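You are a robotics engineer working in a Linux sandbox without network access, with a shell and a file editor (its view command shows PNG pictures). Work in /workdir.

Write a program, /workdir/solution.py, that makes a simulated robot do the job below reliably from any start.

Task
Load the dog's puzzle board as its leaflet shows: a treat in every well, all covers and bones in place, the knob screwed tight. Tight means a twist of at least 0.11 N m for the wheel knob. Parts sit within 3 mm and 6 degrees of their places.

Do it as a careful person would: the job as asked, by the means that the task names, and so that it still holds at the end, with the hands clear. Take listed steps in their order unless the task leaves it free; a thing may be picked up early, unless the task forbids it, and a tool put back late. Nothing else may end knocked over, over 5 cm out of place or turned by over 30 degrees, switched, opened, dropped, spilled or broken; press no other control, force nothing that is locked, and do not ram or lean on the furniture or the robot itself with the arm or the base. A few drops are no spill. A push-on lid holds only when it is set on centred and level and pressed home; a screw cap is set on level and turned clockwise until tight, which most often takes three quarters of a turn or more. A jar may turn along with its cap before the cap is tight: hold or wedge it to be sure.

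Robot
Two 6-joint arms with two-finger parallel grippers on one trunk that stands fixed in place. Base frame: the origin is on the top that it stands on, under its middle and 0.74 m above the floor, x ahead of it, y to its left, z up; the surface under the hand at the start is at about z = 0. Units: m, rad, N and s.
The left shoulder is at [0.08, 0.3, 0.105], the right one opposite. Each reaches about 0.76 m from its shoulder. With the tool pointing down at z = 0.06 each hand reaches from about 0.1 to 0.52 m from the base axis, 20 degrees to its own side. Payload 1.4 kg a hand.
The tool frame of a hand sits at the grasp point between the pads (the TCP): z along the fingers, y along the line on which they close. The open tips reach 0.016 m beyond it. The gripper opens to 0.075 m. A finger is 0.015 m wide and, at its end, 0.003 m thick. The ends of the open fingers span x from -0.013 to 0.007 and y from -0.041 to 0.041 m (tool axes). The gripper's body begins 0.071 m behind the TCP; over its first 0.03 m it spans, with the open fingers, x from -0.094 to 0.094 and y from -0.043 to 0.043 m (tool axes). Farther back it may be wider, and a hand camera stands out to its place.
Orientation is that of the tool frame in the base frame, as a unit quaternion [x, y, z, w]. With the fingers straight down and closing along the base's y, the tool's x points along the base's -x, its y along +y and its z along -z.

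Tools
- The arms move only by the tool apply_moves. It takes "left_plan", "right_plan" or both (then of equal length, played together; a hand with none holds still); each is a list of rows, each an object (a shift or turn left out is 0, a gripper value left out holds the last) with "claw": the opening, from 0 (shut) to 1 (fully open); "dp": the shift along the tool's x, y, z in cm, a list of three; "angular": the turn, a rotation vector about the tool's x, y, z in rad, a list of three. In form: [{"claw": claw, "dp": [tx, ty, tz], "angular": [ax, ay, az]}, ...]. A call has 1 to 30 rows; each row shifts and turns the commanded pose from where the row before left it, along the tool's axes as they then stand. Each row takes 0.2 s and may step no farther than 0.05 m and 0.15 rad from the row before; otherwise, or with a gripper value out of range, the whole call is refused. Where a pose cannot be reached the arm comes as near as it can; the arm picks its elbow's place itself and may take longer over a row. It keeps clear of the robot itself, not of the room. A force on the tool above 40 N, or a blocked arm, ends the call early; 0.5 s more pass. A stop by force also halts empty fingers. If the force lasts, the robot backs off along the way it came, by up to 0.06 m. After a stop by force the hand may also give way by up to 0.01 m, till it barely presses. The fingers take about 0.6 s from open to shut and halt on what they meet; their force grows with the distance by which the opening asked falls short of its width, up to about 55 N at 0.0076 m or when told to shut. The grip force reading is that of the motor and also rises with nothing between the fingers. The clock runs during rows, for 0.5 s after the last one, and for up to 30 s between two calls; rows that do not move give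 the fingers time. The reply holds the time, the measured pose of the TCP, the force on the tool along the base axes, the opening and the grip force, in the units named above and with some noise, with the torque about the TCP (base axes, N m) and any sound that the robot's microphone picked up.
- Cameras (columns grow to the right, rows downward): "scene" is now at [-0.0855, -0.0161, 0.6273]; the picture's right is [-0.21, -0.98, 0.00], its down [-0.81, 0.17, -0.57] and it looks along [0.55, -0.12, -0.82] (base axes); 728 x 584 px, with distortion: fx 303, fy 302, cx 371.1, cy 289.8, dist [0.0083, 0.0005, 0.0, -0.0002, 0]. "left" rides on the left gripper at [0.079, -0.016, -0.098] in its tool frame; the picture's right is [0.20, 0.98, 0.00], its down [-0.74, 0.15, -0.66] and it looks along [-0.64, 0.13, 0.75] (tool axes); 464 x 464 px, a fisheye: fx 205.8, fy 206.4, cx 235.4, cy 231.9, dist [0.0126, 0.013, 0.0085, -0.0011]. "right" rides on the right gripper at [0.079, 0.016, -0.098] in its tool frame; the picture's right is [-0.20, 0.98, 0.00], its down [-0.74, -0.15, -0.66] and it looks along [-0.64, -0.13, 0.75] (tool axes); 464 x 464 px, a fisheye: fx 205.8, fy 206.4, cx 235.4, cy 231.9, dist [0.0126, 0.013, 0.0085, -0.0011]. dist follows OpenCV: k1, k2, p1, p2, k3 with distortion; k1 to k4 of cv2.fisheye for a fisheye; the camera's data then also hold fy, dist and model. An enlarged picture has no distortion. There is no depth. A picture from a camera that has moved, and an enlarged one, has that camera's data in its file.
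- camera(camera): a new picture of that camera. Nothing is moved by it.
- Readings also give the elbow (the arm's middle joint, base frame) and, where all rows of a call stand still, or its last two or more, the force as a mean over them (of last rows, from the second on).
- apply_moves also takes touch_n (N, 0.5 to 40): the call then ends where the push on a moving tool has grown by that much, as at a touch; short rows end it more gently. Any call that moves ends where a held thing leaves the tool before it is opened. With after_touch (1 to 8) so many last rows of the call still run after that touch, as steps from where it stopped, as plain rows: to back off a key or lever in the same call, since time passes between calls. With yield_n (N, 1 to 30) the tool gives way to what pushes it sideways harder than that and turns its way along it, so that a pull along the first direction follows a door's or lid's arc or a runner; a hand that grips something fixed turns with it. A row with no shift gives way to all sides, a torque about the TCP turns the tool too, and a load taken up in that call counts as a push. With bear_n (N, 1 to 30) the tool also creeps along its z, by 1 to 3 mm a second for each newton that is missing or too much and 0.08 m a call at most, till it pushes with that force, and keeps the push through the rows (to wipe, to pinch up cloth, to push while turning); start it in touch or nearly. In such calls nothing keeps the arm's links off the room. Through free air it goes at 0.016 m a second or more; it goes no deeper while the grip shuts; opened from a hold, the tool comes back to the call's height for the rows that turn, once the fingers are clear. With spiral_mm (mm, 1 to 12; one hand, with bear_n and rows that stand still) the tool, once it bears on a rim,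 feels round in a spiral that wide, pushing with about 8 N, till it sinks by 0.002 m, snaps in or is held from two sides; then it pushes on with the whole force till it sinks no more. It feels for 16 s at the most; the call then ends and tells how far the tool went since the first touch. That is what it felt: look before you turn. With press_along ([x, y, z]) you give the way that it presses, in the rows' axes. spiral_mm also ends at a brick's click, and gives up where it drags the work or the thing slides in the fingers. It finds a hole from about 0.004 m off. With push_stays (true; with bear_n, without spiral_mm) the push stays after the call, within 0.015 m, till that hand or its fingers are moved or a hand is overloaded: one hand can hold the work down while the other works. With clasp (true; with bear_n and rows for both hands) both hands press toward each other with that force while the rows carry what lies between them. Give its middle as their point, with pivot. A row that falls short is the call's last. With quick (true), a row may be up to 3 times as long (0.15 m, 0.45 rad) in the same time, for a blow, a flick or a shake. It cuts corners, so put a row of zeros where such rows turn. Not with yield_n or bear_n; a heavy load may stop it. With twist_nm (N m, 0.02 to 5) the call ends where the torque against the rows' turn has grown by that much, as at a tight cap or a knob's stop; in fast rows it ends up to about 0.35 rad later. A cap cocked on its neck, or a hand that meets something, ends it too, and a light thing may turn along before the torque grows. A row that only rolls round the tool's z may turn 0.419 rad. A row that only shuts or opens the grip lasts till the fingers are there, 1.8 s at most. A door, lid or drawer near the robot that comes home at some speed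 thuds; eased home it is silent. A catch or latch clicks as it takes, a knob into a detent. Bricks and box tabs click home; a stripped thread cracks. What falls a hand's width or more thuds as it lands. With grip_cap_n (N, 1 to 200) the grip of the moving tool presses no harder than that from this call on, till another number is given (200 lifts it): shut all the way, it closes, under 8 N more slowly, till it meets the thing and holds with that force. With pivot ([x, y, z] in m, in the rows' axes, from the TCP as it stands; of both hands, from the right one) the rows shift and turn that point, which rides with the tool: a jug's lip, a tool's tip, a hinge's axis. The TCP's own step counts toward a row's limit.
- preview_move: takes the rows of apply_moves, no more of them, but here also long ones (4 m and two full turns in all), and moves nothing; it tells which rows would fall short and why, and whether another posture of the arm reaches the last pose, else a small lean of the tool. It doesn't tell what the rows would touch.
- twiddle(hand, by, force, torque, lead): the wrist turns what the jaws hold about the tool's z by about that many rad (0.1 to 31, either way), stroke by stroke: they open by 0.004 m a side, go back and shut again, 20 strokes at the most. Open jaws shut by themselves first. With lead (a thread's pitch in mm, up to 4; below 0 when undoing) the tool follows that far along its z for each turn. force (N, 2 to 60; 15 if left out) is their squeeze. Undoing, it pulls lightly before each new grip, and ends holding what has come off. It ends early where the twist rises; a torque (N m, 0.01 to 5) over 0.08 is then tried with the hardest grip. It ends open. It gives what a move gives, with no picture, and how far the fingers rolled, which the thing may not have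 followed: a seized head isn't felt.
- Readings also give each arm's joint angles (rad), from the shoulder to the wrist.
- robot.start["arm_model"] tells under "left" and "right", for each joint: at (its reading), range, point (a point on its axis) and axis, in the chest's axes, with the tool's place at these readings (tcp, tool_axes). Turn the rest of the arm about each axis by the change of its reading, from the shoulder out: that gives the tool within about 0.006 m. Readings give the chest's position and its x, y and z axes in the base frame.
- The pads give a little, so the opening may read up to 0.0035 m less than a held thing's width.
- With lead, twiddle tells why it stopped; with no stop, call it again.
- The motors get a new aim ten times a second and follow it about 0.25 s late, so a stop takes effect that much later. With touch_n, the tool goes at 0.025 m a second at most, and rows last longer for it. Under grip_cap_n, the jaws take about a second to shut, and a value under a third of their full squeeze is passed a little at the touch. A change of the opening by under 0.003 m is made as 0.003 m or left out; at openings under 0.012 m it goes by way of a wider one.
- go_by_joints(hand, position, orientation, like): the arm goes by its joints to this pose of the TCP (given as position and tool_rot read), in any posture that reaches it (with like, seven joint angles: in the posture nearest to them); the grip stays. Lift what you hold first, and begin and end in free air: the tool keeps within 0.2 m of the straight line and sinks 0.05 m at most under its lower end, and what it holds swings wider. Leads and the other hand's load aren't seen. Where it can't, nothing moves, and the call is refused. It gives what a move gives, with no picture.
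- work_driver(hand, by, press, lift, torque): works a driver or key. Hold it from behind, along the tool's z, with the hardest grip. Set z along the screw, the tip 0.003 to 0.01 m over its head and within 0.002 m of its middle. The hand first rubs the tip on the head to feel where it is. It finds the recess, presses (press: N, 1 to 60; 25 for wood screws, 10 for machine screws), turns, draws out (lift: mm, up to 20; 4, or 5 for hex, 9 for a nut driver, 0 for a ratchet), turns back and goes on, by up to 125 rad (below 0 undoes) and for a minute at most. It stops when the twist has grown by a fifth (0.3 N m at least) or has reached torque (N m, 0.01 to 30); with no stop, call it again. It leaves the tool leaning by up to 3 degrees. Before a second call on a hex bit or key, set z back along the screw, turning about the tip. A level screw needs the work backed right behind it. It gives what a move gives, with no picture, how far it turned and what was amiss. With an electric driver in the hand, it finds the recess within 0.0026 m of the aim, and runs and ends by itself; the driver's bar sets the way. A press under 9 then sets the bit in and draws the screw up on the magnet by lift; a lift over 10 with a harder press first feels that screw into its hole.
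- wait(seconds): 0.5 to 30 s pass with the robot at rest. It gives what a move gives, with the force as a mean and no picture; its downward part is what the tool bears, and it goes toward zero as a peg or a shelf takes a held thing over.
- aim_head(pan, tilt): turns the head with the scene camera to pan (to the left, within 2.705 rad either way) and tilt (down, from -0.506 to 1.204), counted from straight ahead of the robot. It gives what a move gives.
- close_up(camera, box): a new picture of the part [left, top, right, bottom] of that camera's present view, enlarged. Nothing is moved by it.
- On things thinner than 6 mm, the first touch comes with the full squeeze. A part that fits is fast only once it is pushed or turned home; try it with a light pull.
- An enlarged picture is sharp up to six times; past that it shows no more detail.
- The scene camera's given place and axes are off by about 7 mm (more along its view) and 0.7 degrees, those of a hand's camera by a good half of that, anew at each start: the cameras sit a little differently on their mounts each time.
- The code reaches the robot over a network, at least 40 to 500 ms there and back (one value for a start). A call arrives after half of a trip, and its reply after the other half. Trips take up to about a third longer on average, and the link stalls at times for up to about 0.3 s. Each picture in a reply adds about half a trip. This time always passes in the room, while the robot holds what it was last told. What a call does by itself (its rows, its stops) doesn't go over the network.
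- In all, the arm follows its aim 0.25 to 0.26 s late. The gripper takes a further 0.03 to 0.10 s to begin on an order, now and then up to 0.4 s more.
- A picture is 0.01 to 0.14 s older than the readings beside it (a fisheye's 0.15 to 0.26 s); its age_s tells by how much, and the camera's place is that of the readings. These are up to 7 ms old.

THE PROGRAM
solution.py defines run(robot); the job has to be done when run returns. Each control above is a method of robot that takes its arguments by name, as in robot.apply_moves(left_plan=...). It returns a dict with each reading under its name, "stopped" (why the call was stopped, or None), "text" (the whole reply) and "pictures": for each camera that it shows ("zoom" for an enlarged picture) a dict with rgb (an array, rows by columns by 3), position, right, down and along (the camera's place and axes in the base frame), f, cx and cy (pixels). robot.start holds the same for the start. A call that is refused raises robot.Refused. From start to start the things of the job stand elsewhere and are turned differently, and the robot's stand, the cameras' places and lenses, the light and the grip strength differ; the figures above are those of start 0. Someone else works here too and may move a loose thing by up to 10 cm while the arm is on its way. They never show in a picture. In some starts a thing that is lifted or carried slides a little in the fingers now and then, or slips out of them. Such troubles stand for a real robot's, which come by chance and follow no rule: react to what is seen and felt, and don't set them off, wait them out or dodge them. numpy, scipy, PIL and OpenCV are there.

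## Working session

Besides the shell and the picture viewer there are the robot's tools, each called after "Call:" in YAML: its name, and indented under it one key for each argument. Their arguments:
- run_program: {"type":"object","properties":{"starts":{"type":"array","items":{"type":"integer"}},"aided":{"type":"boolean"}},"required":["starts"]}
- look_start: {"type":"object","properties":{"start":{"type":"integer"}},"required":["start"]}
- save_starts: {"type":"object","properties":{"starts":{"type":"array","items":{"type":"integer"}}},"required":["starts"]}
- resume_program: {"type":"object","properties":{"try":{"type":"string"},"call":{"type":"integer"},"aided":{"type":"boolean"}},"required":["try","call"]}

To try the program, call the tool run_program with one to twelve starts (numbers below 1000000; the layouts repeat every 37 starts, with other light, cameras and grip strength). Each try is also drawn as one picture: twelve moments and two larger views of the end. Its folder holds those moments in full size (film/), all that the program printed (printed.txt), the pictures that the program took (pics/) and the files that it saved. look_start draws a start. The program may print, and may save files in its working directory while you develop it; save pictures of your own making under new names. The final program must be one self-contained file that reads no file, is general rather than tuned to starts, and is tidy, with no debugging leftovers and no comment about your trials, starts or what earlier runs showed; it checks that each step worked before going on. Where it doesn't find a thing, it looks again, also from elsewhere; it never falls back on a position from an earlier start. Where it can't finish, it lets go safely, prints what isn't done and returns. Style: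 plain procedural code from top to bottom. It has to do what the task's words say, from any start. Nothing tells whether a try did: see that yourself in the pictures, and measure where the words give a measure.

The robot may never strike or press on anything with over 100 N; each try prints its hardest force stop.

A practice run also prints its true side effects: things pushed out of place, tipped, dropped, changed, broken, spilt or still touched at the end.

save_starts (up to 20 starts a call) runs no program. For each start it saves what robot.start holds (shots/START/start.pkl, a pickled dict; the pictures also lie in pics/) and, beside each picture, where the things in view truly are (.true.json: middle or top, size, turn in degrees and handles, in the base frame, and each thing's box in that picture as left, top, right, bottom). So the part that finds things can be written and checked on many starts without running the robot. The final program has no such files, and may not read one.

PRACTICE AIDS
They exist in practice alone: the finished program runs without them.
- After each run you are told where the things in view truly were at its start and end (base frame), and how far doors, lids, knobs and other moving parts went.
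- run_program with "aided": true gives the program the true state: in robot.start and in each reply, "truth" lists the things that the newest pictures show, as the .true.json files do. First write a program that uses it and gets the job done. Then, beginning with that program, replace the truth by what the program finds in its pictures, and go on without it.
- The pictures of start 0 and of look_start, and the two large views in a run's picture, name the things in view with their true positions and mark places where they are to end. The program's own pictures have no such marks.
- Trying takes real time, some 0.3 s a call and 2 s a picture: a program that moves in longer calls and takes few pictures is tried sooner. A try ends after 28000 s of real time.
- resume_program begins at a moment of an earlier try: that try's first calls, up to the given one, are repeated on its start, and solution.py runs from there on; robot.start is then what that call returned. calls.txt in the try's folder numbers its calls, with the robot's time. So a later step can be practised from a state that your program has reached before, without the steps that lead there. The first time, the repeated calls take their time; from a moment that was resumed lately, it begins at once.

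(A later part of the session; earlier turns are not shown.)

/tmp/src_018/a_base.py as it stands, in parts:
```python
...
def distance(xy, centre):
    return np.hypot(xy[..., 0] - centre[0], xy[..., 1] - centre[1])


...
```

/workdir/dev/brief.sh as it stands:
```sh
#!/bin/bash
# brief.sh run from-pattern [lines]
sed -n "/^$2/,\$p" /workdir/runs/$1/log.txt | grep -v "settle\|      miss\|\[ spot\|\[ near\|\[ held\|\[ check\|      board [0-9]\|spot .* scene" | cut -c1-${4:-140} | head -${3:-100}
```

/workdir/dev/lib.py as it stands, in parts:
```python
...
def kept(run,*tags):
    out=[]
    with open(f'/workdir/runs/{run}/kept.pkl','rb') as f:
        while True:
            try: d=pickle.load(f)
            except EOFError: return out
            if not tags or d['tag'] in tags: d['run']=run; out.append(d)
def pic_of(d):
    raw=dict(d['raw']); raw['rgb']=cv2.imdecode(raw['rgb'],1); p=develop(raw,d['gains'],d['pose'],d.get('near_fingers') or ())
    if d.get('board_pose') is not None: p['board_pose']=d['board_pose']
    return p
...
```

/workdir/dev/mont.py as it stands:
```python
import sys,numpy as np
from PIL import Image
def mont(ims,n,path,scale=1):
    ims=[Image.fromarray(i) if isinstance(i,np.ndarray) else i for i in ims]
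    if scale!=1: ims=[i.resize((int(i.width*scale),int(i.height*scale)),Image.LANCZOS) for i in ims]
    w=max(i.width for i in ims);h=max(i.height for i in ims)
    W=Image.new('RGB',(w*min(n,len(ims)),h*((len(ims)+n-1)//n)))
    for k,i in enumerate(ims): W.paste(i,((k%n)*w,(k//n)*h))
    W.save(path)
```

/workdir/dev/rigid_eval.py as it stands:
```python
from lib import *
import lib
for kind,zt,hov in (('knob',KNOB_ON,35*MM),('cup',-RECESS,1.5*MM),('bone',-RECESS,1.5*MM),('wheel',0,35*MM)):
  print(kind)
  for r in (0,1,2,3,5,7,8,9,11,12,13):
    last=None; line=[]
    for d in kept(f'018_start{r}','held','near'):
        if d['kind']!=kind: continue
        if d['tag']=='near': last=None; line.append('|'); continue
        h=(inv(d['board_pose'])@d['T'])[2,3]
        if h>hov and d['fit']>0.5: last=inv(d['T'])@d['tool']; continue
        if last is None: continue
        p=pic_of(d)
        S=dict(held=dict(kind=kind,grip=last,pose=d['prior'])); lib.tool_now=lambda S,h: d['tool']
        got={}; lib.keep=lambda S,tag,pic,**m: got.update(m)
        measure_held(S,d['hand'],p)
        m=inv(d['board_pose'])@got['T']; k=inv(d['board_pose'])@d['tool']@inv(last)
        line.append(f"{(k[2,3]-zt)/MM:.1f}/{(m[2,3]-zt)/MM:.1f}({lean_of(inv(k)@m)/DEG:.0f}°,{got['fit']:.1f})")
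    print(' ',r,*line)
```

```bash
cd /workdir && grep -h "check .* \(slider\|cup\|bone\|knob\|wheel\)" runs/018_start{2,3,5,7,8,11,12}/log.txt | grep -v "\[ check" | awk '{$1="";print}' | sed 's/  */ /g' | cut -c1-130 | sort -k2,2 -s | head -120
```

```text
 right bone 1 0.98 [-1.2 1.48 0.45 0.09 0.1 0.07] vs [-8.9, 10.5, 1.0, 2.6]
 right bone 2 0.96 [ 1.07 0.05 0.6 0. 0.49 -0.21] vs [-11.6, 10.9, 1.1, 2.4]
 scene bone 1 0.88 [-1.18 1.39 0.1 -0.16 0.05 -0.09] vs [-7.3, 9.5, 0.1, 2.4]
 scene bone 2 0.91 [ 1.26 -0.21 -0.06 -0.21 0.07 -0.31] vs [-9.6, 10.3, -0.1, 2.2]
 right bone 1 0.75 [ 0.65 -1.25 0.84 0.03 0.17 -0.35] vs [-2.2, 2.4, 1.1, 0.1]
 right bone 2 0.73 [ 0.71 -0.96 0.65 0. -0.07 0.13] vs [-2.3, 2.6, 0.9, 0.7]
 scene bone 1 0.95 [ 1.25 -1.46 0.23 0.05 -0.21 -0.31] vs [-1.6, 2.1, 0.2, 0.2]
 scene bone 2 0.96 [ 1.12 -1.06 0.3 0.28 -0.07 0.21] vs [-1.8, 2.0, 0.3, 0.8]
 right bone 1 0.86 [-1.19 -0.36 0.8 0.07 -0.47 0.07] vs [-9.8, -1.9, 1.0, -1.8]
 right bone 2 0.93 [ 0.24 0.11 0.74 0.39 -0.41 -0.25] vs [-11.0, -1.5, 1.1, -1.1]
 scene bone 1 0.86 [-1.09 -0.04 0.13 -0.03 -0.39 -0.01] vs [-8.9, -1.7, 0.1, -1.7]
 scene bone 2 0.85 [ 0.37 0.88 0.22 -0.01 -0.21 -0.28] vs [-9.9, -1.0, 0.2, -1.0]
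 right bone 1 0.91 [-0.13 0.49 0.76 0.16 -0.54 0.03] vs [-8.9, 3.0, 0.9, 1.2]
 right bone 2 0.78 [ 0.22 0.15 1.07 -0.04 -0.36 -0.11] vs [-6.7, 1.8, 1.2, 0.9]
 scene bone 1 0.85 [ 0.11 1.02 -0.08 0. -0.06 0.04] vs [-8.2, 2.5, -0.1, 1.1]
 scene bone 2 0.96 [ 0.07 0.53 0.11 -0.04 -0.07 -0.29] vs [-6.5, 2.6, 0.1, 0.8]
 right bone 1 0.86 [ 0.39 0.21 1.08 -0.15 -0.68 0.05] vs [5.4, 3.9, 1.0, 2.0]
 right bone 2 0.8 [-0.34 0.62 0.62 -0.04 0.57 0.02] vs [8.2, 6.0, 1.1, 2.2]
 scene bone 1 0.74 [ 0.52 0.48 0.01 0. -0.21 0.07] vs [5.3, 3.7, 0.0, 2.2]
 scene bone 2 0.94 [ 0.03 0.86 0.06 0.03 -0.09 0.03] vs [7.9, 4.6, 0.1, 2.2]
 right bone 1 0.97 [-1.39 0.55 0.62 0.11 -0.32 0. ] vs [-3.3, 1.4, 0.3, 0.6]
 right bone 2 0.98 [-0.88 -1.52 0.54 0.32 -0.3 -0.8 ] vs [-1.6, 1.0, 0.8, 0.8]
 scene bone 1 0.9 [-1.11 0.82 0.08 0.02 -0.24 0.02] vs [-3.1, 1.2, 0.1, 0.7]
 scene bone 2 0.98 [-0.61 -0.78 0.12 0.16 -0.16 -0.81] vs [-2.0, 1.7, 0.1, 0.8]
 right bone 1 0.99 [ 0.37 -0.41 0.8 0.01 -0.53 -0.05] vs [0.7, 1.9, 0.9, 0.7]
 right bone 2 0.93 [ 0.81 0.2 0.6 0.19 -0.49 -0.1 ] vs [2.4, 2.4, 1.3, 0.5]
 scene bone 1 0.94 [ 0.32 -0.5 0.25 -0.03 -0.03 0. ] vs [-0.1, 2.3, 0.3, 0.9]
 scene bone 2 0.95 [ 0.89 0.27 0.13 0.04 -0.05 -0.05] vs [1.5, 2.7, 0.1, 0.8]
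 right cup 1 0.77 [-0.35 0.65 0.43 1.69 0.63 -0. ] vs [-7.0, 7.4, 0.8, 0.0]
 left cup 2 0.6 [-1.17 -0.33 -0.15 -0.42 0.26 -0. ] vs [-5.5, 9.1, -0.5, 0.0]
 scene cup 1 0.86 [ 0.21 -0.58 -0.3 -0.11 0.17 -0. ] vs [-5.6, 7.0, -0.3, 0.0]
 scene cup 2 0.82 [-0.32 -0.88 -0.41 -0.04 -0.17 -0. ] vs [-4.5, 9.9, -0.4, 0.0]
 scene cup 1 0.11 [-0.45 2.44 -0. -0.02 0.02 -0. ] vs [-5.9, -127.6, 26.0, 0.0]
 left cup 1 0.0 [ 1.11 5.19 -1.52 0. -0. -0. ] vs [-3.9, -125.7, 24.7, 0.0]
 left cup 1 0.69 [ 0.87 -0.13 -0.07 -0.17 0.42 0. ] vs [-3.9, 1.1, 0.2, 0.0]
 left cup 2 0.74 [-0.72 2.9 0.12 0.81 1.48 -0. ] vs [-3.2, 2.2, 0.7, 0.0]
 right cup 2 0.66 [ 0.45 -1.31 -0.22 -0.05 0.14 -0. ] vs [-2.0, 2.5, 0.2, 0.0]
 scene cup 1 0.7 [ 0.96 -0.48 -0.33 -0.16 0.09 0. ] vs [-2.6, 1.5, -0.3, 0.0]
 scene cup 2 0.49 [ 0.31 -1.3 -0.31 0.23 0.22 -0. ] vs [-1.4, 1.7, -0.3, 0.0]
 scene cup 2 0.51 [ 0.33 -1.3 -0.32 0.23 0.17 -0. ] vs [-1.4, 1.7, -0.3, 0.0]
 right cup 1 0.78 [-0.89 0.52 0.43 0.25 -0.46 0. ] vs [-9.4, -1.4, 0.4, 0.0]
 left cup 2 0.67 [-0.03 -0.68 0.04 -0.37 0.37 -0. ] vs [-6.9, -0.9, 0.5, 0.0]
 scene cup 1 0.89 [-0.24 1.63 -0.39 -0.04 -0.05 -0. ] vs [-7.6, -2.5, -0.4, 0.0]
 scene cup 2 0.77 [ 0.07 0. -0.27 0.2 -0.45 0. ] vs [-6.9, -0.8, -0.3, 0.0]
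 right cup 1 0.8 [-0.53 -0.22 0.18 -0.27 0.16 -0. ] vs [-9.0, 3.7, 0.0, 0.0]
 right cup 2 0.9 [-0.33 0.76 0.21 0.35 -0.27 0. ] vs [-9.4, 2.0, 0.1, 0.0]
 scene cup 1 0.85 [-0.5 0.22 -0.26 -0.03 -0. 0. ] vs [-9.1, 3.4, -0.3, 0.0]
 scene cup 2 0.8 [ 0.11 1.32 -0.25 0.09 -0. -0. ] vs [-9.0, 2.2, -0.2, 0.0]
 right cup 1 0.83 [-0.37 0.58 0.01 1.29 0.74 -0. ] vs [3.9, 7.2, 0.4, 0.0]
 left cup 2 0.74 [ 0.68 0.47 -0.21 0. 0.52 0. ] vs [2.8, 3.3, 0.0, 0.0]
 scene cup 1 0.91 [ 0.56 0.55 -0.31 -0.02 -0.01 0. ] vs [3.6, 6.7, -0.3, 0.0]
 scene cup 2 0.95 [ 2.33 4.48 -8.83 -2.29 1.85 0.08] vs [8.2, 2.4, -8.8, 0.0]
 right cup 2 0.61 [ 1.25 0.23 -0.43 0.07 0.28 0. ] vs [3.6, 3.8, -0.2, 0.0]
 right cup 1 0.84 [-0.65 0.44 0.52 0.25 -0.51 -0. ] vs [-3.6, 2.3, 0.2, 0.0]
 right cup 2 0.9 [ 0.24 -0.67 0.17 0.32 -0.11 -0. ] vs [-4.4, 1.9, -0.2, 0.0]
 scene cup 1 0.89 [-0.01 1.25 -0.3 -0.06 0.14 0. ] vs [-3.4, 2.1, -0.3, 0.0]
 scene cup 2 0.82 [ 0.31 -0.08 -0.28 -0.04 0.95 0. ] vs [-3.6, 2.3, -0.3, 0.0]
 left cup 1 0.76 [-0.07 0.13 0.01 -0.93 0.02 0. ] vs [-1.8, 3.9, 0.2, 0.0]
 left cup 2 0.78 [ 0.47 -0.67 0.25 -1.31 -0.43 0. ] vs [-1.8, 1.8, 0.8, 0.0]
 scene cup 1 0.97 [-0.44 8.31 -9.09 -0.71 0.47 -0. ] vs [6.8, 4.9, -9.1, 0.0]
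 scene cup 2 0.92 [ 0.41 4.75 -7.87 -2.63 -1.9 -0.25] vs [4.3, 2.2, -7.9, 0.0]
 left cup 1 0.81 [ 0.37 0.56 0.31 0.11 0.14 -0. ] vs [-1.4, 3.1, 0.6, 0.0]
 left cup 2 0.81 [-0.36 -0.48 0.33 -1.5 0.43 -0. ] vs [-2.1, 2.3, 0.6, 0.0]
 right knob 0.98 [-0.11 -0.03 1.4 -0.11 0.45 0. ] vs [-2.4, 7.5, 1.3, 0.0]
 scene knob 1.0 [-0.23 -0.22 -0.06 -0.37 -0.17 -0. ] vs [-2.4, 7.1, -0.1, 0.0]
 right knob 0.96 [ 0.1 0.06 0.78 -0.21 0.2 -0. ] vs [-1.3, -0.3, 1.1, 0.0]
 scene knob 1.0 [ 0.36 -0.23 0.07 -0.17 -0.07 0. ] vs [-1.8, -0.2, 0.1, 0.0]
 right knob 0.94 [ 0. 0.18 0.51 -0.06 -0.15 0. ] vs [-5.5, -1.0, 0.8, 0.0]
 scene knob 1.0 [ 0.02 0.58 -0.19 0.23 0.13 -0. ] vs [-5.3, -1.6, -0.2, 0.0]
 right knob 0.99 [-0.17 -0.01 0.22 -0.24 -0.38 -0. ] vs [-11.9, 4.1, -0.1, 0.0]
 scene knob 1.0 [ 0.14 0.48 -0.14 0.06 -0.07 -0. ] vs [-10.7, 3.0, -0.1, 0.0]
 right knob 0.92 [-0.36 -0.11 0.13 0.45 -0.62 -0. ] vs [-0.6, 5.6, 0.4, 0.0]
 scene knob 1.0 [ 0.12 0.52 -0.26 0.4 -0.01 -0. ] vs [0.1, 5.1, -0.3, 0.0]
 right knob 0.97 [ 0.05 -0.19 0.46 0.19 -0.19 0. ] vs [-6.8, 2.9, 0.6, 0.0]
 scene knob 1.0 [ 0.08 0.18 0.01 0.06 0.06 -0. ] vs [-5.3, 1.7, 0.0, 0.0]
 left knob 0.96 [ 0.06 -0. 0.7 -0.57 0.21 0. ] vs [-1.8, 2.6, 1.1, 0.0]
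 scene knob 1.0 [-0.09 0.43 -0.24 -0.01 0.03 -0. ] vs [-0.8, 3.7, -0.2, 0.0]
 left slider 1 1.0 [ 0. 0.3 -0. 0. 0. 0.09] vs [-7.5, 8.3, -0.6, 2.6]
 right slider 2 0.97 [-0.01 0.73 0.7 0.8 0.01 0.8 ] vs [-10.5, 8.7, 1.2, 3.2]
 scene slider 1 1.0 [-0. 0.62 -0. 0. 0. 0.15] vs [-7.8, 7.8, -0.0, 2.6]
 scene slider 2 1.0 [-0. 0.5 -0. 0. 0. 0.06] vs [-10.1, 8.6, -0.0, 2.5]
 right slider 1 1.0 [-0.03 0.41 0.27 0.57 0.03 0.05] vs [-2.1, 2.0, 0.5, 0.8]
 right slider 2 1.0 [ 0. -0.25 0. -0. 0. 0.6 ] vs [-2.9, 3.6, 0.2, 1.3]
 scene slider 1 1.0 [-0.27 -0.02 0.01 -0.21 0. -0.03] vs [-1.7, 1.0, 0.0, 0.5]
 scene slider 2 0.93 [ 0.48 -0.7 0.1 -0.28 0. 0.34] vs [-1.9, 1.9, 0.1, 0.9]
 right slider 1 0.98 [ 4.05 -1.03 5.27 -0.96 6.81 4.12] vs [-11.8, -7.1, 5.2, 3.3]
 right slider 1 0.79 [-0.04 1.21 0.75 1.45 0.05 0.08] vs [-9.2, -3.3, 0.6, -0.8]
 right slider 2 0.86 [ 0.33 -0.41 3.71 0.87 4.41 2.91] vs [-13.1, -2.3, 3.5, 2.2]
 right slider 2 0.98 [-0.02 0.36 1.79 3.91 -0.14 -0.1 ] vs [-12.2, -1.3, 1.6, -0.9]
 scene slider 1 0.0 [-0. 2.42 0.02 0.01 0. -0.03] vs [-7.2, -3.4, 0.0, -0.8]
 scene slider 2 0.0 [ 0.01 2.4 0.02 0.01 -0. 0.12] vs [-9.0, -2.2, 0.0, -0.6]
 right slider 1 0.96 [ 0. 0.61 -0. -0. 0. 0.22] vs [-9.9, -2.7, 0.0, -0.4]
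 right slider 2 0.89 [-2.96 -0.38 4.77 -2.5 -1.63 -0.71] vs [-12.7, 1.1, 4.9, -1.5]
 right slider 1 0.85 [0.01 0.48 0.16 0.36 0.06 0.14] vs [-8.1, 2.0, 0.1, 1.1]
 right slider 2 0.86 [-0.01 0.47 0.18 0.29 -0.09 1.9 ] vs [-7.2, 3.1, 0.4, 2.8]
 scene slider 1 0.0 [ 0.06 2.35 0.02 0.34 0. -0.12] vs [-6.3, 2.6, 0.0, 1.0]
 scene slider 2 0.04 [ 0. 2.32 0.02 -0.01 0.01 -1.94] vs [-5.3, 3.7, 0.0, -0.9]
 right slider 1 1.0 [ 0. 0.52 -0. -0. -0. -0.26] vs [-8.0, 3.3, -0.3, 0.9]
 right slider 2 0.84 [-0. 0.33 0.02 0.03 0.11 0.64] vs [-7.1, 2.9, 0.3, 1.4]
 right slider 1 0.9 [-0.03 0.46 1.61 3.25 1.04 0.5 ] vs [6.1, 5.8, 1.7, 2.6]
 right slider 2 0.92 [0.01 0.74 0.74 1.14 0.04 0.9 ] vs [8.0, 5.3, 1.0, 2.9]
 scene slider 1 0.44 [0. 0.62 0.03 0.31 0.01 0.05] vs [5.6, 5.9, 0.0, 2.2]
 scene slider 2 0.13 [ 0.12 3.19 0.02 -0.02 -0.01 2.72] vs [10.4, 5.4, 0.0, 4.8]
 right slider 1 1.0 [ 0. 0.6 -0. -0. 0. 0.34] vs [6.3, 6.3, 0.3, 2.4]
 right slider 2 0.83 [ 3.26 -0.49 4.94 -2.99 2. 1.11] vs [7.7, 1.7, 5.3, 3.1]
 right slider 1 1.0 [ 0. -1.13 0.19 0.46 0.04 0.08] vs [-2.8, 0.6, 0.1, 0.6]
 right slider 2 0.97 [ 0.32 -0.3 3.6 0.55 5.96 3.76] vs [-2.3, 0.0, 3.6, 4.3]
 right slider 2 1.0 [-0. 0.5 0.19 0.48 0.05 0.13] vs [-1.2, 0.5, 0.4, 0.7]
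 scene slider 1 0.29 [ 0. -0.93 -0.01 -0. -0. 0.06] vs [-3.3, 1.6, -0.0, 0.7]
 scene slider 2 0.05 [ 0.04 3.09 0.02 -0.02 -0. 1.26] vs [0.4, 1.7, 0.0, 1.9]
 right slider 1 1.0 [-0.91 -1.38 0.25 0.12 0.15 0.45] vs [-3.1, 2.7, -0.0, 1.2]
 right slider 2 0.82 [0.86 0.49 1.65 3.51 2.29 1.36] vs [-1.0, -0.5, 1.8, 1.8]
 left slider 1 1.0 [-0. 0.54 0.15 0.37 0.01 -0. ] vs [0.5, 5.4, -0.4, 1.0]
 right slider 2 1.0 [0. 0.39 0.14 0.3 0.06 0.19] vs [2.3, 4.4, 0.5, 0.8]
 scene slider 1 0.09 [-0.02 3.26 0.02 -0.02 0. -0.54] vs [3.2, 4.5, 0.0, 0.3]
 scene slider 2 0.36 [-0. 0.51 0. 0. 0. -0.24] vs [1.3, 4.5, 0.0, 0.6]
 left slider 1 0.87 [-1. 1.22 0. 0.08 -0.02 0.1 ] vs [0.0, 5.4, -0.3, 0.9]
 right slider 2 0.11 [ 0.01 1.89 0.01 -0.01 -0. 0.84] vs [3.1, 5.2, 0.4, 1.6]
 scene slider 2 0.36 [-0. 0.52 0. 0. 0. -0.25] vs [1.3, 4.5, 0.0, 0.6]
 right slider 2 1.0 [-0.46 0.51 1.33 0.66 -0.08 -0.12] vs [1.9, 6.2, 1.9, 0.7]
```

```bash
cd /workdir/dev && sed -i "s/for kind,zt,hov in (('knob'/for kind,zt,hov in (('slider',-RECESS,1.5*MM),('knob'/" rigid_eval.py && time python rigid_eval.py
```

```text
slider
  0
  1 | 6.9/7.7(1°,0.9) 6.5/7.3(1°,0.8) 6.3/7.1(1°,0.8) 8.4/7.8(1°,1.0) 1.8/1.3(0°,0.6) | 4.9/4.6(0°,1.0) 1.2/1.3(2°,0.8) 1.3/1.3(2°,0.7) 1.1/5.2(5°,0.5) 1.3/4.3(4°,0.7) 1.3/4.7(4°,0.8) 1.1/1.2(2°,0.7) 1.0/0.8(1°,0.8) 4.4/4.8(2°,0.9) 1.3/1.0(0°,0.7)
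  2 | 1.9/3.8(0°,0.8) 1.0/1.7(0°,1.0) 1.0/1.5(1°,0.8) 0.9/5.2(1°,0.8) 5.2/5.8(1°,1.0) 1.7/3.6(2°,0.9) 1.3/1.6(0°,0.8) 1.3/2.5(1°,0.8) 1.1/1.6(1°,0.9) | 1.5/1.6(0°,1.0)
  3 | 1.1/1.0(0°,0.7) | 0.7/0.8(0°,0.9)
  5 | 7.8/8.3(0°,1.0) 1.6/1.3(0°,0.9) | 1.1/4.3(3°,0.7)
  7 | 1.7/3.1(1°,0.7) 1.4/1.2(0°,0.8) 1.3/1.1(0°,0.8) 1.3/1.2(0°,0.7) 2.3/3.8(1°,0.8) 1.9/5.7(3°,0.8) 1.6/3.4(2°,0.8) 1.5/1.5(0°,0.7) 10.6/7.8(0°,1.0) 2.0/3.6(2°,0.8) 1.7/7.1(6°,0.7) 1.4/3.8(2°,0.7) 1.5/1.3(1°,0.8) | 5.8/7.4(3°,0.8) -0.6/1.1(1°,0.7)
  8 | 1.0/0.5(1°,0.7) | 1.4/5.0(5°,0.7) 1.5/4.7(3°,0.8) 1.4/3.0(2°,0.7) 1.2/1.1(1°,0.7) 3.4/2.3(2°,0.7)
  9
  11 | 1.2/0.8(0°,1.0) | 0.5/0.6(0°,0.9)
  12 | 1.2/1.4(0°,0.7) | 5.0/5.1(1°,0.9) -0.7/-0.1(1°,0.7) -0.6/0.4(1°,0.7) -0.7/0.1(1°,0.8)
  13 | 1.2/1.1(1°,0.8) | 2.9/4.1(1°,0.8) 0.8/2.7(1°,0.9) 0.6/0.8(0°,1.0)
knob
  0 | -0.1/0.0(0°,0.9)
  1 | 0.0/0.1(1°,0.9)
  2 | 0.3/0.2(0°,0.9)
  3 | 0.0/-0.1(0°,0.9)
  5 | 0.0/0.1(1°,0.9)
  7 | 0.1/0.2(1°,0.9)
  8 | -0.0/0.2(0°,0.8)
  9 | -0.1/0.1(1°,0.9)
  11 | 0.0/0.1(0°,0.9)
  12 | | 0.2/0.3(1°,0.9)
  13 | -0.1/-0.1(0°,0.9)
cup
  0 | 1.6/1.6(0°,0.8) |
  1 | 0.6/0.7(1°,0.8) | 7.7/7.7(1°,0.9) 2.0/2.0(0°,1.0)
  2 | 8.4/8.3(0°,0.7) 0.4/0.4(0°,0.8) | 1.3/1.3(1°,0.7)
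  3 | -0.0/0.4(0°,0.9) | 3.4/3.7(0°,0.9) 0.6/0.7(0°,0.9)
  5 | 0.6/1.0(0°,0.9) | 0.2/1.0(0°,0.9) -0.1/0.6(1°,0.9) -0.1/0.7(1°,0.9) -0.3/0.7(1°,0.9) 10.1/10.7(1°,0.8) 0.3/1.1(1°,0.8)
  7 | 2.0/1.8(0°,0.8) | 7.8/7.7(0°,0.9) 5.9/6.2(4°,0.9) 2.2/2.3(0°,0.7)
  8 | 1.4/1.5(2°,0.7) | 0.3/0.5(1°,0.9) 0.3/0.6(0°,0.9) 1.2/1.6(1°,0.9) 0.2/0.6(0°,0.9) 10.9/11.0(1°,0.8) 10.8/11.4(1°,0.7) 0.3/1.1(1°,0.8)
  9 | 6.1/7.6(1°,0.6) -0.7/-0.5(1°,0.5) | | | | | | | | | | | |
  11 | 0.5/0.9(0°,0.8) | 0.6/0.8(0°,0.8)
  12 | 8.3/8.4(0°,0.9) 0.8/0.7(0°,0.9) | 1.1/1.6(0°,0.9)
  13 | 0.9/1.0(1°,0.9) | 0.3/0.3(0°,1.0)
bone
  0
  1 | 1.3/1.4(0°,0.9) | | | | | | | | | | | |
  2 | 1.8/1.9(1°,0.9) | 1.5/1.7(0°,0.5)
  3 | 1.2/1.4(0°,0.7) | | 2.6/2.6(0°,0.8) 1.3/1.3(1°,0.7)
  5 | 0.3/0.4(0°,0.9) | 1.1/1.1(0°,1.0)
  7 | 0.9/0.9(0°,1.0) | 2.2/2.2(0°,0.6)
  8 | 0.8/0.8(0°,1.0) | 1.0/1.0(0°,0.7)
  9
  11 | 0.5/0.5(0°,1.0) | 1.0/0.9(0°,1.0)
  12 | 8.5/8.4(0°,1.0) 1.5/1.6(0°,1.0) | 1.7/1.7(0°,1.0)
  13 | | 1.4/1.3(3°,0.8)
wheel
  0 | 8.7/8.6(0°,1.0) 1.2/1.2(1°,1.0)
  1 | 15.6/15.6(0°,1.0) 0.3/0.4(1°,1.0)
  2 | -0.4/0.2(0°,1.0)
  3 | 0.5/0.5(0°,1.0)
  5 | | 19.3/19.3(0°,0.9) 0.3/0.4(1°,1.0)
  7 | | 19.3/19.4(1°,1.0) -0.8/0.0(1°,1.0)
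  8 | 0.4/0.5(0°,1.0)
  9 | -0.3/0.4(0°,1.0) -0.1/0.6(0°,1.0) 1.4/2.1(1°,0.9) -0.3/0.5(1°,0.9) | 0.2/0.2(0°,1.0)
  11 | 1.8/1.7(0°,1.0)
  12 | | 0.3/0.4(0°,1.0)
  13 | 0.1/0.1(0°,1.0)
real	0m16.239s
user	0m16.174s
sys	0m0.220s
```

```bash
cd /workdir && dev/brief.sh 018_start9 "wheel" 90 130
```

```text
wheel time 396.6 call 290
  plan right 0.0 tilt 0.0 turn 30.0 from [ 454.7  -397.02    1.24] via False
    travel right risk 2.9 height 0.06 in 0.5
    spot wheel right [ 467.3  -396.82] 0.0 fit 1.0 vs [-5.6, 4.4, 2.2, 0.3]
    near look 1.0 [-0.39 -0.3  -0.3 ] vs [-6.0, 4.1, 1.9, 0.3]
    gripped 26.4 21.8
    travel right risk 0.0 height 0.06 in 0.5
      held 0.97 [ 0.35  0.22 -0.54 -0.04 -0.29 -0.19]
     miss [ 1.88  0.58 16.79  0.38 -0.81  0.18]
      held 0.97 [-0.   -0.04 -0.01 -0.02 -0.13 -0.14]
     miss [-0.79 -1.14 -0.33 -0.14 -0.25  0.36]
      held 0.98 [ 0.01 -0.01  0.03  0.01  0.04  0.01]
     miss [-0.08 -0.59 -0.44 -0.3   0.25 -0.05]
      held 0.98 [ 0.01  0.05 -0.04 -0.01  0.01 -0.05]
     miss [ 0.57  0.59  1.79 -0.02  0.12 -0.1 ]
      held 0.97 [-0.02 -0.04  0.01  0.02 -0.03 -0.06]
     miss [-0.49  0.22 -0.02  0.03  0.   -0.26]
      pressed [-0.41  0.88  5.85] [1.2, -0.7, 2.5]
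      board search 223 435
      held 0.95 [-0.87  0.04 -0.69  0.11 -0.45 -6.71]
     miss [-0.07 -0.08  0.39  0.16  0.02  6.66]
      pressed [-0.36  0.9   7.48] [-0.9, -0.7, 2.4]
      held 0.96 [ 0.02 -0.01 -0.02  0.12  0.14 -0.01]
     miss [-0.43  0.14  0.65  0.31  0.2   6.77]
      pressed [-0.42  1.39  8.14] [-0.7, -0.9, 2.1]
      board search 222 411
      held 0.96 [-0.   -0.03 -0.    0.09 -0.13 -0.06]
     miss [-0.73 -0.14  2.15  0.11  0.32  6.88]
      pressed [-0.15  0.67  8.2 ] [-0.2, -1.2, 3.1]
      board search 215 412
      held 0.95 [-0.03 -0.   -0.09  0.15  0.07  0.  ]
     miss [-0.34  0.3   0.48  0.13  0.14  7.4 ]
     check right wheel 0.99 [-0.34  0.36  0.28  0.03 -0.08  7.35] vs [-14.2, 4.1, 0.4, 1.4]
   NOT SEATED wheel
wheel time 475.4 call 346
  plan left 0.0 tilt 0.0 turn -0.0 from [301.77  -1.86  33.28] via False
    travel left risk 6.7 height 0.06 in 0.0
     check left wheel 0.99 [-0.33  0.5   0.11 -0.15 -0.07  7.36] vs [-14.2, 3.8, -0.2, 1.0]
   NOT SEATED wheel
    near look 1.0 [ 0.23  0.46 -0.2 ] vs [-14.0, 4.3, -0.1, 1.1]
    gripped 27.4 20.9
    travel left risk 0.0 height 0.06 in 0.0
      held 0.96 [ 0.39 -0.04  0.19 -0.12  0.03 -0.13]
     miss [-0.44  0.03 11.78  0.02  0.24  0.57]
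      held 0.99 [-0.02 -0.03  0.1   0.   -0.08 -0.16]
     miss [0.39 0.18 0.44 0.15 0.04 0.08]
      held 0.97 [ 0.    0.01  0.03  0.03 -0.01  0.02]
     miss [ 0.42 -0.36  0.17 -0.04  0.   -0.21]
      held 0.98 [-0.    0.01  0.02  0.01 -0.01  0.04]
     miss [ 0.23 -0.69  0.3  -0.33  0.15 -0.46]
      held 0.98 [ 0.01 -0.01  0.   -0.02  0.01 -0.01]
     miss [ 0.21 -0.23 -1.2  -0.08  0.1   0.11]
      pressed [-0.07  0.22  5.35] [0.5, -0.9, 1.7]
      held 1.0 [-0.01  0.03 -0.02  0.33  0.24 -0.01]
     miss [-0.62  0.21  0.21  0.28 -0.15  0.23]
     check left wheel 1.0 [-0.58  0.17 -0.05  0.28 -0.18  0.19] vs [-13.5, 5.1, -0.4, 1.1]
knob time 525.9 call 385
  plan right 0.33 tilt 8.0 turn 80.0 from [437.51 -33.74  -1.5 ] via False
    travel right risk 9.79 height 0.06 in 0.5
    spot knob right [435.51 -33.74] 0.0 fit 0.84 vs [-12.2, 6.5, 0.6, 0.0]
    near look 0.87 [-0.22  0.25  0.06] vs [-12.4, 6.7, 0.7, 0.0]
    gripped 29.8 16.3
    travel right risk 0.0 height 0.09 in 0.0
      held 0.84 [ 0.5   0.02 -0.38 -0.04  0.39 -0.  ]
     miss [-0.23  0.05 11.19 -1.18  1.07  0.17]
      held 0.89 [ 0.05  0.05 -0.1   0.04  0.32 -0.  ]
     miss [-0.23 -0.13  1.   -0.41 -0.06  0.03]
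      pressed [0.61 0.42 5.74] [3.3, 3.8, 4.2]
      held 0.91 [ 0.26  0.02 -0.16  0.06  0.66 -0.  ]
     miss [ 0.4   0.28  0.08 -0.48 -0.37  0.12]
     stroke 145 of 145 turns 0.4 felt 0.02 None [0.1, 0.6, 0.0] vs [-11.9, 1.8, -0.0, 0.0]
     stroke 230 of 230 turns 1.04 felt 0.02 None [-0.7, -0.6, 0.6] vs [-13.2, 3.5, 1.2, 0.0]
     stroke 230 of 230 turns 1.68 felt 0.06 None [0.5, -0.3, 0.8] vs [-12.9, 2.4, 1.0, 0.0]
     stroke 230 of 230 turns 2.32 felt 0.05 None [-0.4, -2.2, 0.4] vs [-13.1, 1.9, -1.2, 0.0]
     stroke 230 of 230 turns 2.96 felt 0.03 None [-1.4, -1.9, -1.0] vs [-12.6, 2.4, 0.6, 0.0]
     stroke 230 of 230 turns 3.6 felt 0.06 None [0.5, 1.6, 1.9] vs [-12.5, 1.6, -0.2, 0.0]
     stroke 230 of 230 turns 4.24 felt 0.03 None [1.0, 0.1, 0.8] vs [-13.8, 3.9, 1.2, 0.0]
     stroke 230 of 230 turns 4.88 felt 0.03 None [-2.0, -1.5, 0.2] vs [-13.6, 3.3, 1.2, 0.0]
     stroke 230 of 230 turns 5.51 felt 0.02 None [-1.8, -0.8, -0.4] vs [-12.8, 2.6, 0.6, 0.0]
   STOPPED apply_moves 836.2 stopped in row 16 (right hand): the torque grew by the amount asked; the commanded pose is now the me
     stroke 225 of 230 turns 6.14 felt 0.0 None [-0.6, -1.0, -0.7] vs [-13.4, 3.3, 0.8, 0.0]
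   STOPPED apply_moves 853.9 stopped in row 2 (right hand): the torque grew by the amount asked; the commanded pose is now the mea
     stroke 5 of 230 turns 6.15 felt -0.08 None [-1.5, -1.3, -0.1] vs [-12.5, 2.3, 1.5, 0.0]
     stroke 5 of 60 turns 6.17 felt 0.38 0.23 [-4.5, -4.9, 0.2] vs [-13.6, 1.5, -1.1, 0.0]
     check right knob 0.96 [-0.16  0.06  0.33 -0.02  0.2   0.  ] vs [-13.3, 2.9, 0.4, 0.0]
cup 1 time 866.8 call 513
  plan left 1.31 tilt 16.0 turn -0.0 from [527.66 235.06   0.68] via False
    travel left risk 11.85 height 0.06 in 0.5
    spot cup left [523.06 234.86] 0.0 fit 0.88 vs [-15.6, 8.2, 1.2, 0.0]
    near look 0.64 [-0.51  0.11  0.21] vs [-16.1, 8.4, 1.4, 0.0]
```

```bash
cd /workdir && dev/brief.sh 018_start13 "bone 1" 80 130; dev/brief.sh 018_start0 "cup 2" 50 130; ls runs/018_start13 runs/018_start13/states | tr '\n' ' '; grep -n "spot bone\|spot cup" runs/018_start13/log.txt | tail -22 | cut -c1-120; grep -n "spot cup" runs/018_start0/log.txt | tail -8| cut -c1-120
```

```text
bone 1 time 988.0 call 583
  plan right 0.22 tilt 0.0 turn -0.0 from [ 222.38 -248.32   -0.1 ] via False
    travel right risk 0.0 height 0.09 in 0.0
    spot bone right [ 221.18 -249.52] 0.0 fit 1.0 vs [-19.5, -3.0, 1.4, -1.5]
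    near look 1.0 [-1.08  0.02  0.32] vs [-20.6, -2.9, 1.7, -1.3]
    gripped 50.2 17.1
    travel right risk 0.0 height 0.1 in 0.0
   STOPPED apply_moves 1008.2 stopped in row 4 (right hand): the held thing left the tool; the commanded pose is now the measured 
   LOST bone 0.02 [ 238.62 -208.51   94.65]
bone 1 time 1008.2 call 592
  board from head 0.8
  survey board vs [-12.0, -1.8, 0.0, -1.8] tray [435. 370.] 114.0
  walls (np.float64(-0.8), np.float64(0.545000000000001))
  survey found {'treat': 7, 'wheel': 1, 'knob': 1, 'cup': 2, 'slider': 2, 'bone': 1}
     check scene bone 1 0.11 [-0.88  3.97 -0.03  0.04 -0.09  0.87] vs [-102.6, 240.7, 26.0, -50.9]
    travel left risk 16.51 height 0.18 in 0.0
     check left bone 1 0.02 [-5.77  2.75  0.04 -0.12 -0.02  7.05] vs [-101.1, 235.7, 26.3, -44.8]
    travel left risk 0.0 height 0.06 in 0.0
    spot bone left [393.6 273.6] 10.0 fit 0.16 vs [-122.0, 198.7, 9.9, 80.3]
    spot bone left [332. 408.] 10.0 fit 0.12 vs [-176.7, 320.7, 10.4, 79.4]
    spot bone left [446.8 469.6] 10.0 fit 0.13 vs [-73.7, 374.6, 10.0, -14.8]
    spot bone left [505.6  72. ] 0.0 fit 1.0 vs [-9.3, -12.3, 0.9, -1.6]
    travel left risk 0.0 height 0.06 in 0.0
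    spot bone left [390.21 270.61] 10.0 fit 0.15 vs [-121.4, 193.5, 10.1, 81.8]
    spot bone left [331.41 399.41] 10.0 fit 0.16 vs [-177.0, 315.7, 10.7, 81.1]
    travel left risk 0.0 height 0.06 in 0.0
    spot bone left [ 27.64 -14.33] 0.0 fit 0.06 vs [-269.4, 181.5, 0.2, 47.5]
    spot bone left [-22.76  36.07] 0.0 fit 0.1 vs [-315.6, 221.7, 0.3, -26.3]
    travel left risk 0.0 height 0.06 in 0.0
    spot bone left [331.41 408.19] 10.0 fit 0.18 vs [-170.9, 328.9, 10.1, 80.5]
    spot bone left [393.01 441.79] 10.0 fit 0.14 vs [-120.5, 351.8, 10.1, 80.1]
    spot bone left [393.01 276.59] 10.0 fit 0.1 vs [-117.3, 202.9, 10.0, -9.5]
    spot bone left [ 12.21 562.19] 0.0 fit 0.12 vs [-510.9, 485.1, 0.1, -35.6]
    travel right risk 0.0 height 0.06 in 0.0
    spot bone right [ 287.2 -186.4] 0.0 fit 0.17 vs [-11.4, 5.8, 4.4, 81.9]
    spot bone right [ 326.4 -497.2] 0.0 fit 0.08 vs [42.5, -310.6, 0.3, -16.2]
    spot bone right [ 472. -528.] 0.0 fit 0.04 vs [185.0, -352.1, -0.1, -57.4]
    spot bone right [ 385.2 -528. ] 0.0 fit 0.12 vs [97.9, -350.0, -0.2, -6.7]
    travel right risk 28.54 height 0.06 in 0.0
    spot bone right [ -5.96 -32.87] 0.0 fit 0.04 vs [-304.3, 160.3, -0.2, -82.1]
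    spot bone right [ 290.84 -192.47] 0.0 fit 0.12 vs [-1.2, -5.9, 0.7, 86.5]
    spot bone right [-92.76  34.33] 0.0 fit 0.0 vs [-393.8, 220.7, 0.0, 62.0]
    travel right risk 28.63 height 0.06 in 0.0
    spot bone right [ 314.61 -511.39] 0.0 fit 0.0 vs [21.4, -327.6, 1.0, 16.0]
    spot bone right [ 337.01 -595.39] 0.0 fit 0.16 vs [39.5, -405.5, -0.8, 76.3]
    spot bone right [ 465.81 -550.59] 0.0 fit 0.13 vs [184.8, -366.2, 0.0, 81.0]
    spot bone right [ 407.01 -614.99] 0.0 fit 0.14 vs [124.9, -431.8, -0.1, -48.4]
  plan left 3.48 tilt 23.0 turn 180.0 from [504.9   71.14  -0.68] via False
    travel left risk 12.84 height 0.06 in 0.5
    spot bone left [500.9   69.94] 0.0 fit 0.99 vs [-11.9, -11.8, 1.0, -1.6]
    near look 0.97 [0.24 0.22 0.64] vs [-11.7, -11.6, 1.6, -1.6]
    gripped 50.2 17.2
    travel left risk 0.0 height 0.09 in 0.0
      held 0.95 [ 0.14 -0.23 -0.08  0.05  1.59 -0.69]
     miss [ 0.11  0.02 14.31  0.46 -1.82  0.86]
      held 0.87 [ 0.01  0.01  0.02 -0.03 -0.1   0.02]
     miss [-0.23 -0.05  0.18 -0.35  0.01  0.46]
      pressed [ 0.43 -0.96  7.16] [0.5, 1.0, 5.5]
      held 0.8 [-0.02  0.04  0.08  0.03  3.15 -0.19]
     miss [-0.76  0.28  1.32 -0.27 -2.85 -0.33]
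     check left bone 1 0.89 [-1.11  0.33  0.82  0.04 -0.62 -0.24] vs [-10.7, -0.4, 1.0, -1.1]
bone 2 time 1110.1 call 669
  board from head 0.77
  survey board vs [-12.0, -1.8, 0.0, -1.8] tray [435. 370.] 114.0
  walls (np.float64(-0.8), np.float64(0.545000000000001))
  survey found {'treat': 7, 'wheel': 1, 'knob': 1, 'cup': 2, 'slider': 2, 'bone': 1}
     check scene bone 2 0.1 [-0.73  4.02 -0.02 -0.02  0.02 -0.82] vs [-25.9, 54.5, -0.0, -1.6]
    travel left risk 17.34 height 0.06 in 0.5
     check left bone 2 0.02 [ 0.98  1.93  0.01  0.    0.03 -3.82] vs [-23.7, 56.4, 0.6, -4.8]
    travel left risk 0.0 height 0.06 in 0.0
    spot bone left [393.6 273.6] 10.0 fit 0.18 vs [185.1, 226.0, -15.6, -77.7]
    spot bone left [332. 408.] 10.0 fit 0.12 vs [130.7, 348.1, -15.5, -79.2]
    spot bone left [446.8 469.6] 10.0 fit 0.14 vs [235.0, 401.6, -15.9, 8.3]
    travel left risk 0.0 height 0.06 in 0.0
    spot bone left [390.21 270.61] 10.0 fit 0.13 vs [186.7, 221.1, -15.8, -77.6]
    spot bone left [331.41 399.41] 10.0 fit 0.11 vs [133.5, 349.4, -16.7, 89.4]
    travel left risk 0.0 height 0.06 in 0.0
    spot bone left [27.64 -8.73] 0.0 fit 0.12 vs [-181.1, -57.9, -25.9, 42.2]
    spot bone left [ 66.84 209.67] 0.0 fit 0.05 vs [-140.5, 149.5, -26.4, -64.0]
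    spot bone left [-17.16  38.87] 0.0 fit 0.08 vs [-221.7, -19.3, -25.1, 14.0]
cup 2 time 829.0 call 459
  plan left 2.84 tilt 23.0 turn -40.0 from [507.56  28.71  -0.88] via False
    travel left risk 13.8 height 0.06 in 0.5
    spot cup left [502.96  30.71] 0.0 fit 0.86 vs [-2.3, 14.4, 0.1, 0.0]
    near look 0.77 [-0.19 -0.05 -0.01] vs [-2.5, 14.3, 0.1, 0.0]
    gripped 38.4 12.9
    travel left risk 0.0 height 0.12 in 0.0
   STOPPED apply_moves 855.6 stopped in row 6 (left hand): the held thing left the tool; the commanded pose is now the measured on
   LOST cup 0.01 [388.52 -30.38  87.67]
cup 2 time 855.6 call 470
  board from head 0.9
  survey board vs [-0.2, 11.0, 0.0, 1.7] tray [370. 270.] 90.0
  walls (np.float64(-0.8), np.float64(0.4600000000000011))
  survey found {'treat': 7, 'wheel': 1, 'knob': 1, 'cup': 1, 'slider': 2, 'bone': 2}
     check scene cup 2 0.02 [-2.16 -0.07 -0.    0.   -0.04 -0.  ] vs [-84.1, 11.0, -0.0, 0.0]
    travel right risk 14.85 height 0.06 in 0.5
     check right cup 2 0.02 [-0.01 -0.18 -0.    0.17 -0.01 -0.  ] vs [-84.6, 8.9, 0.0, 0.0]
    travel left risk 3.41 height 0.06 in 0.0
    travel left risk 0.0 height 0.06 in 0.0
    travel left risk 0.0 height 0.06 in 0.0
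UNFINISHED ['cup 2', 'slider 1', 'slider 2', 'bone 1', 'bone 2'] no loose cup was found
END 897.2 36.83
runs/018_start13: calls.txt film film.png kept.pkl log.txt pics printed.txt solution.py states  runs/018_start13/states: 119 142 163 189 208 230 250 269 292 415 442 475 520 583 592 669 98 691:    spot bone left [446.8 469.6] 10.0 fit 0.14 vs [235.0, 401.6, -15.9, 8.3]
695:    spot bone left [390.21 270.61] 10.0 fit 0.13 vs [186.7, 221.1, -15.8, -77.6]
697:    spot bone left [331.41 399.41] 10.0 fit 0.11 vs [133.5, 349.4, -16.7, 89.4]
701:    spot bone left [27.64 -8.73] 0.0 fit 0.12 vs [-181.1, -57.9, -25.9, 42.2]
703:    spot bone left [ 66.84 209.67] 0.0 fit 0.05 vs [-140.5, 149.5, -26.4, -64.0]
705:    spot bone left [-17.16  38.87] 0.0 fit 0.08 vs [-221.7, -19.3, -25.1, 14.0]
709:    spot bone left [331.41 410.99] 10.0 fit 0.15 vs [136.6, 355.9, -16.0, -18.1]
711:    spot bone left [393.01 276.59] 10.0 fit 0.11 vs [191.0, 227.5, -15.3, 9.3]
713:    spot bone left [ 12.21 562.19] 0.0 fit 0.13 vs [-188.4, 511.4, -25.9, -16.3]
717:    spot bone right [ 287.2 -186.4] 0.0 fit 0.19 vs [-11.8, 6.4, 4.7, 82.4]
719:    spot bone right [ 323.6 -497.2] 0.0 fit 0.0 vs [31.4, -316.5, 1.3, -3.1]
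721:    spot bone right [ 472. -528.] 0.0 fit 0.01 vs [186.0, -352.1, 0.0, -55.5]
723:    spot bone right [ 388. -528.] 0.0 fit 0.14 vs [101.2, -352.3, 0.2, -40.2]
727:    spot bone right [ -3.16 -32.87] 0.0 fit 0.05 vs [-209.1, -89.6, -26.0, -2.4]
729:    spot bone right [ 290.84 -192.47] 0.0 fit 0.14 vs [-2.6, -6.3, 0.9, 85.3]
731:    spot bone right [-92.76  31.53] 0.0 fit 0.0 vs [-290.5, -17.0, -26.0, -42.2]
733:    spot bone right [-92.76 115.53] 0.0 fit 0.0 vs [-307.6, 55.3, -25.3, 53.0]
737:    spot bone right [ 314.61 -511.39] 0.0 fit 0.07 vs [18.5, -329.0, 0.4, 19.0]
739:    spot bone right [ 384.61 -516.99] 0.0 fit 0.14 vs [89.0, -334.5, 0.1, 7.5]
741:    spot bone right [ 337.01 -595.39] 0.0 fit 0.16 vs [39.5, -405.8, 0.5, 76.0]
743:    spot bone right [ 465.81 -550.59] 0.0 fit 0.11 vs [182.8, -362.9, -0.1, -12.2]
745:    spot bone right [ 409.81 -614.99] 0.0 fit 0.12 vs [132.7, -435.2, -0.5, -50.9]
288:    spot cup scene [481.8  27.2] 0.0 fit 0.17 vs [-17.6, 15.7, 0.1, 0.0]
290:    spot cup scene [517.   29.4] 0.0 fit 0.9 vs [-0.4, 14.7, -0.9, 0.0]
393:    spot cup right [ 451.81 -252.52] 0.0 fit 1.0 vs [6.6, 16.2, 0.6, 0.0]
434:    spot cup left [502.96  30.71] 0.0 fit 0.86 vs [-2.3, 14.4, 0.1, 0.0]
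445:    spot cup scene [521.4  -1.4] 0.0 fit 0.38 vs [5.8, 12.4, 0.3, 0.0]
447:    spot cup scene [ 657.8 -146.6] 0.0 fit 0.03 vs [135.0, -133.0, -0.0, 0.0]
449:    spot cup scene [ 600.6 -142.2] 0.0 fit 0.08 vs [66.8, -132.8, -0.1, 0.0]
451:    spot cup scene [629.2  66.8] 0.0 fit 0.11 vs [105.3, 74.3, -0.0, 0.0]
```

```bash
cd /workdir/dev && python - <<'E'
from lib import *
ims=[]
for d in kept('018_start13','spot'):
    if d['kind']=='bone' and distance(d['T'][:2,3],(0.29,-0.19))<0.03 and d['time']>1000 and len(ims)<2: ims.append(pic_of(d)['rgb']); print(d['n'],d['hand'])
d=[d for d in kept('018_start13','map')][-1]; ims.append(pic_of(d)['rgb'][150:450,300:600])
for d in kept('018_start0','spot'):
    if d['kind']=='cup' and d['time']>850 and len(ims)<4: ims.append(pic_of(d)['rgb']); print(d['n'],d['hand'])
out=np.hstack([cv2.resize(np.clip(im,0,255).astype(np.uint8),(464,464)) for im in ims]); cv2.imwrite('../pics/show.png',out[...,::-1])
E
```

```text
249 None
274 right
208 None
```

View /workdir/pics/show.png

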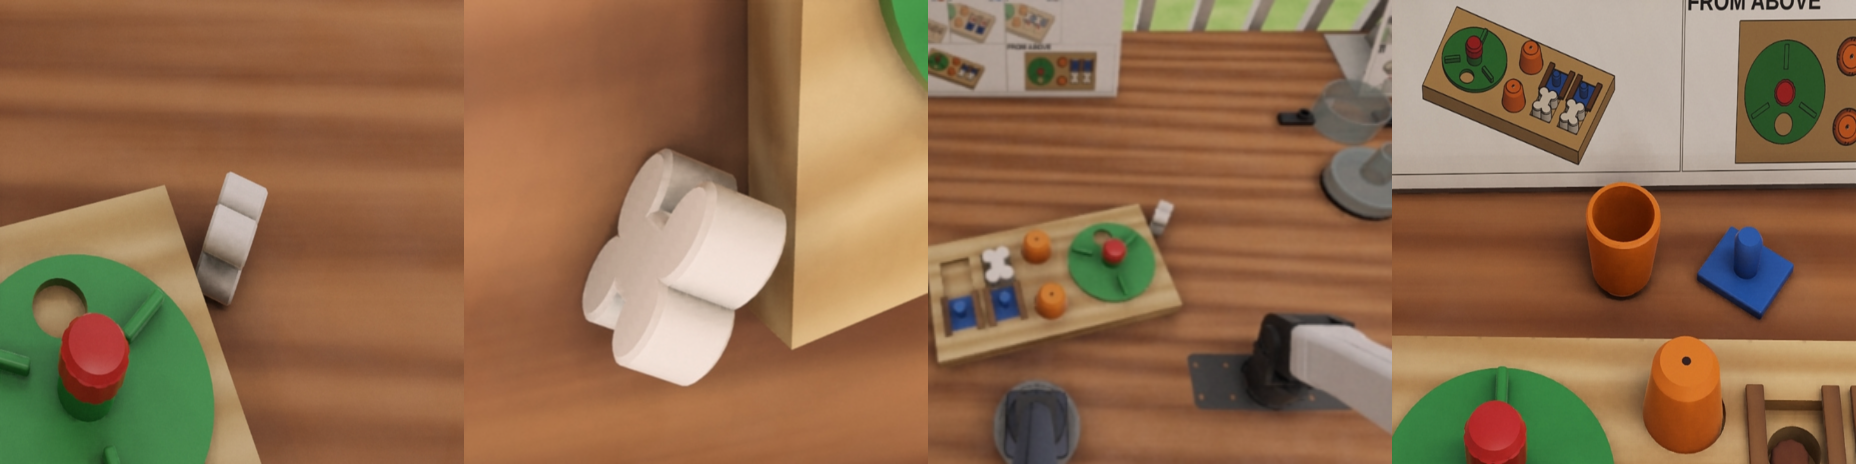

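```bash
cd /workdir/dev && python - <<'E'
from lib import *
ims=[]
for r in (13,5,8):
  for d in kept(f'018_start{r}','near','spot'):
    if d['kind']=='bone' and d['fit']>0.9 and (d['tag']=='near' or d['hand'] is None) and sum(1 for i in ims if i[0]==r and i[2]==d['tag'])<1: ims.append((r,pic_of(d)['rgb'],d['tag']))
ims=[i[1] for i in ims]
for d in kept('018_start13','spot'):
    if d['kind']=='bone' and distance(d['T'][:2,3],(0.29,-0.19))<0.03 and d['time']>1000 and d['hand'] and len(ims)<8: ims.append(pic_of(d)['rgb'])
ims=[cv2.resize(np.clip(im,0,255).astype(np.uint8),(464,464)) for im in ims]
out=np.vstack([np.hstack(ims[:4]),np.hstack(ims[4:8])]); cv2.imwrite('../pics/show.png',out[...,::-1])
E
```

```text
(no output)
```

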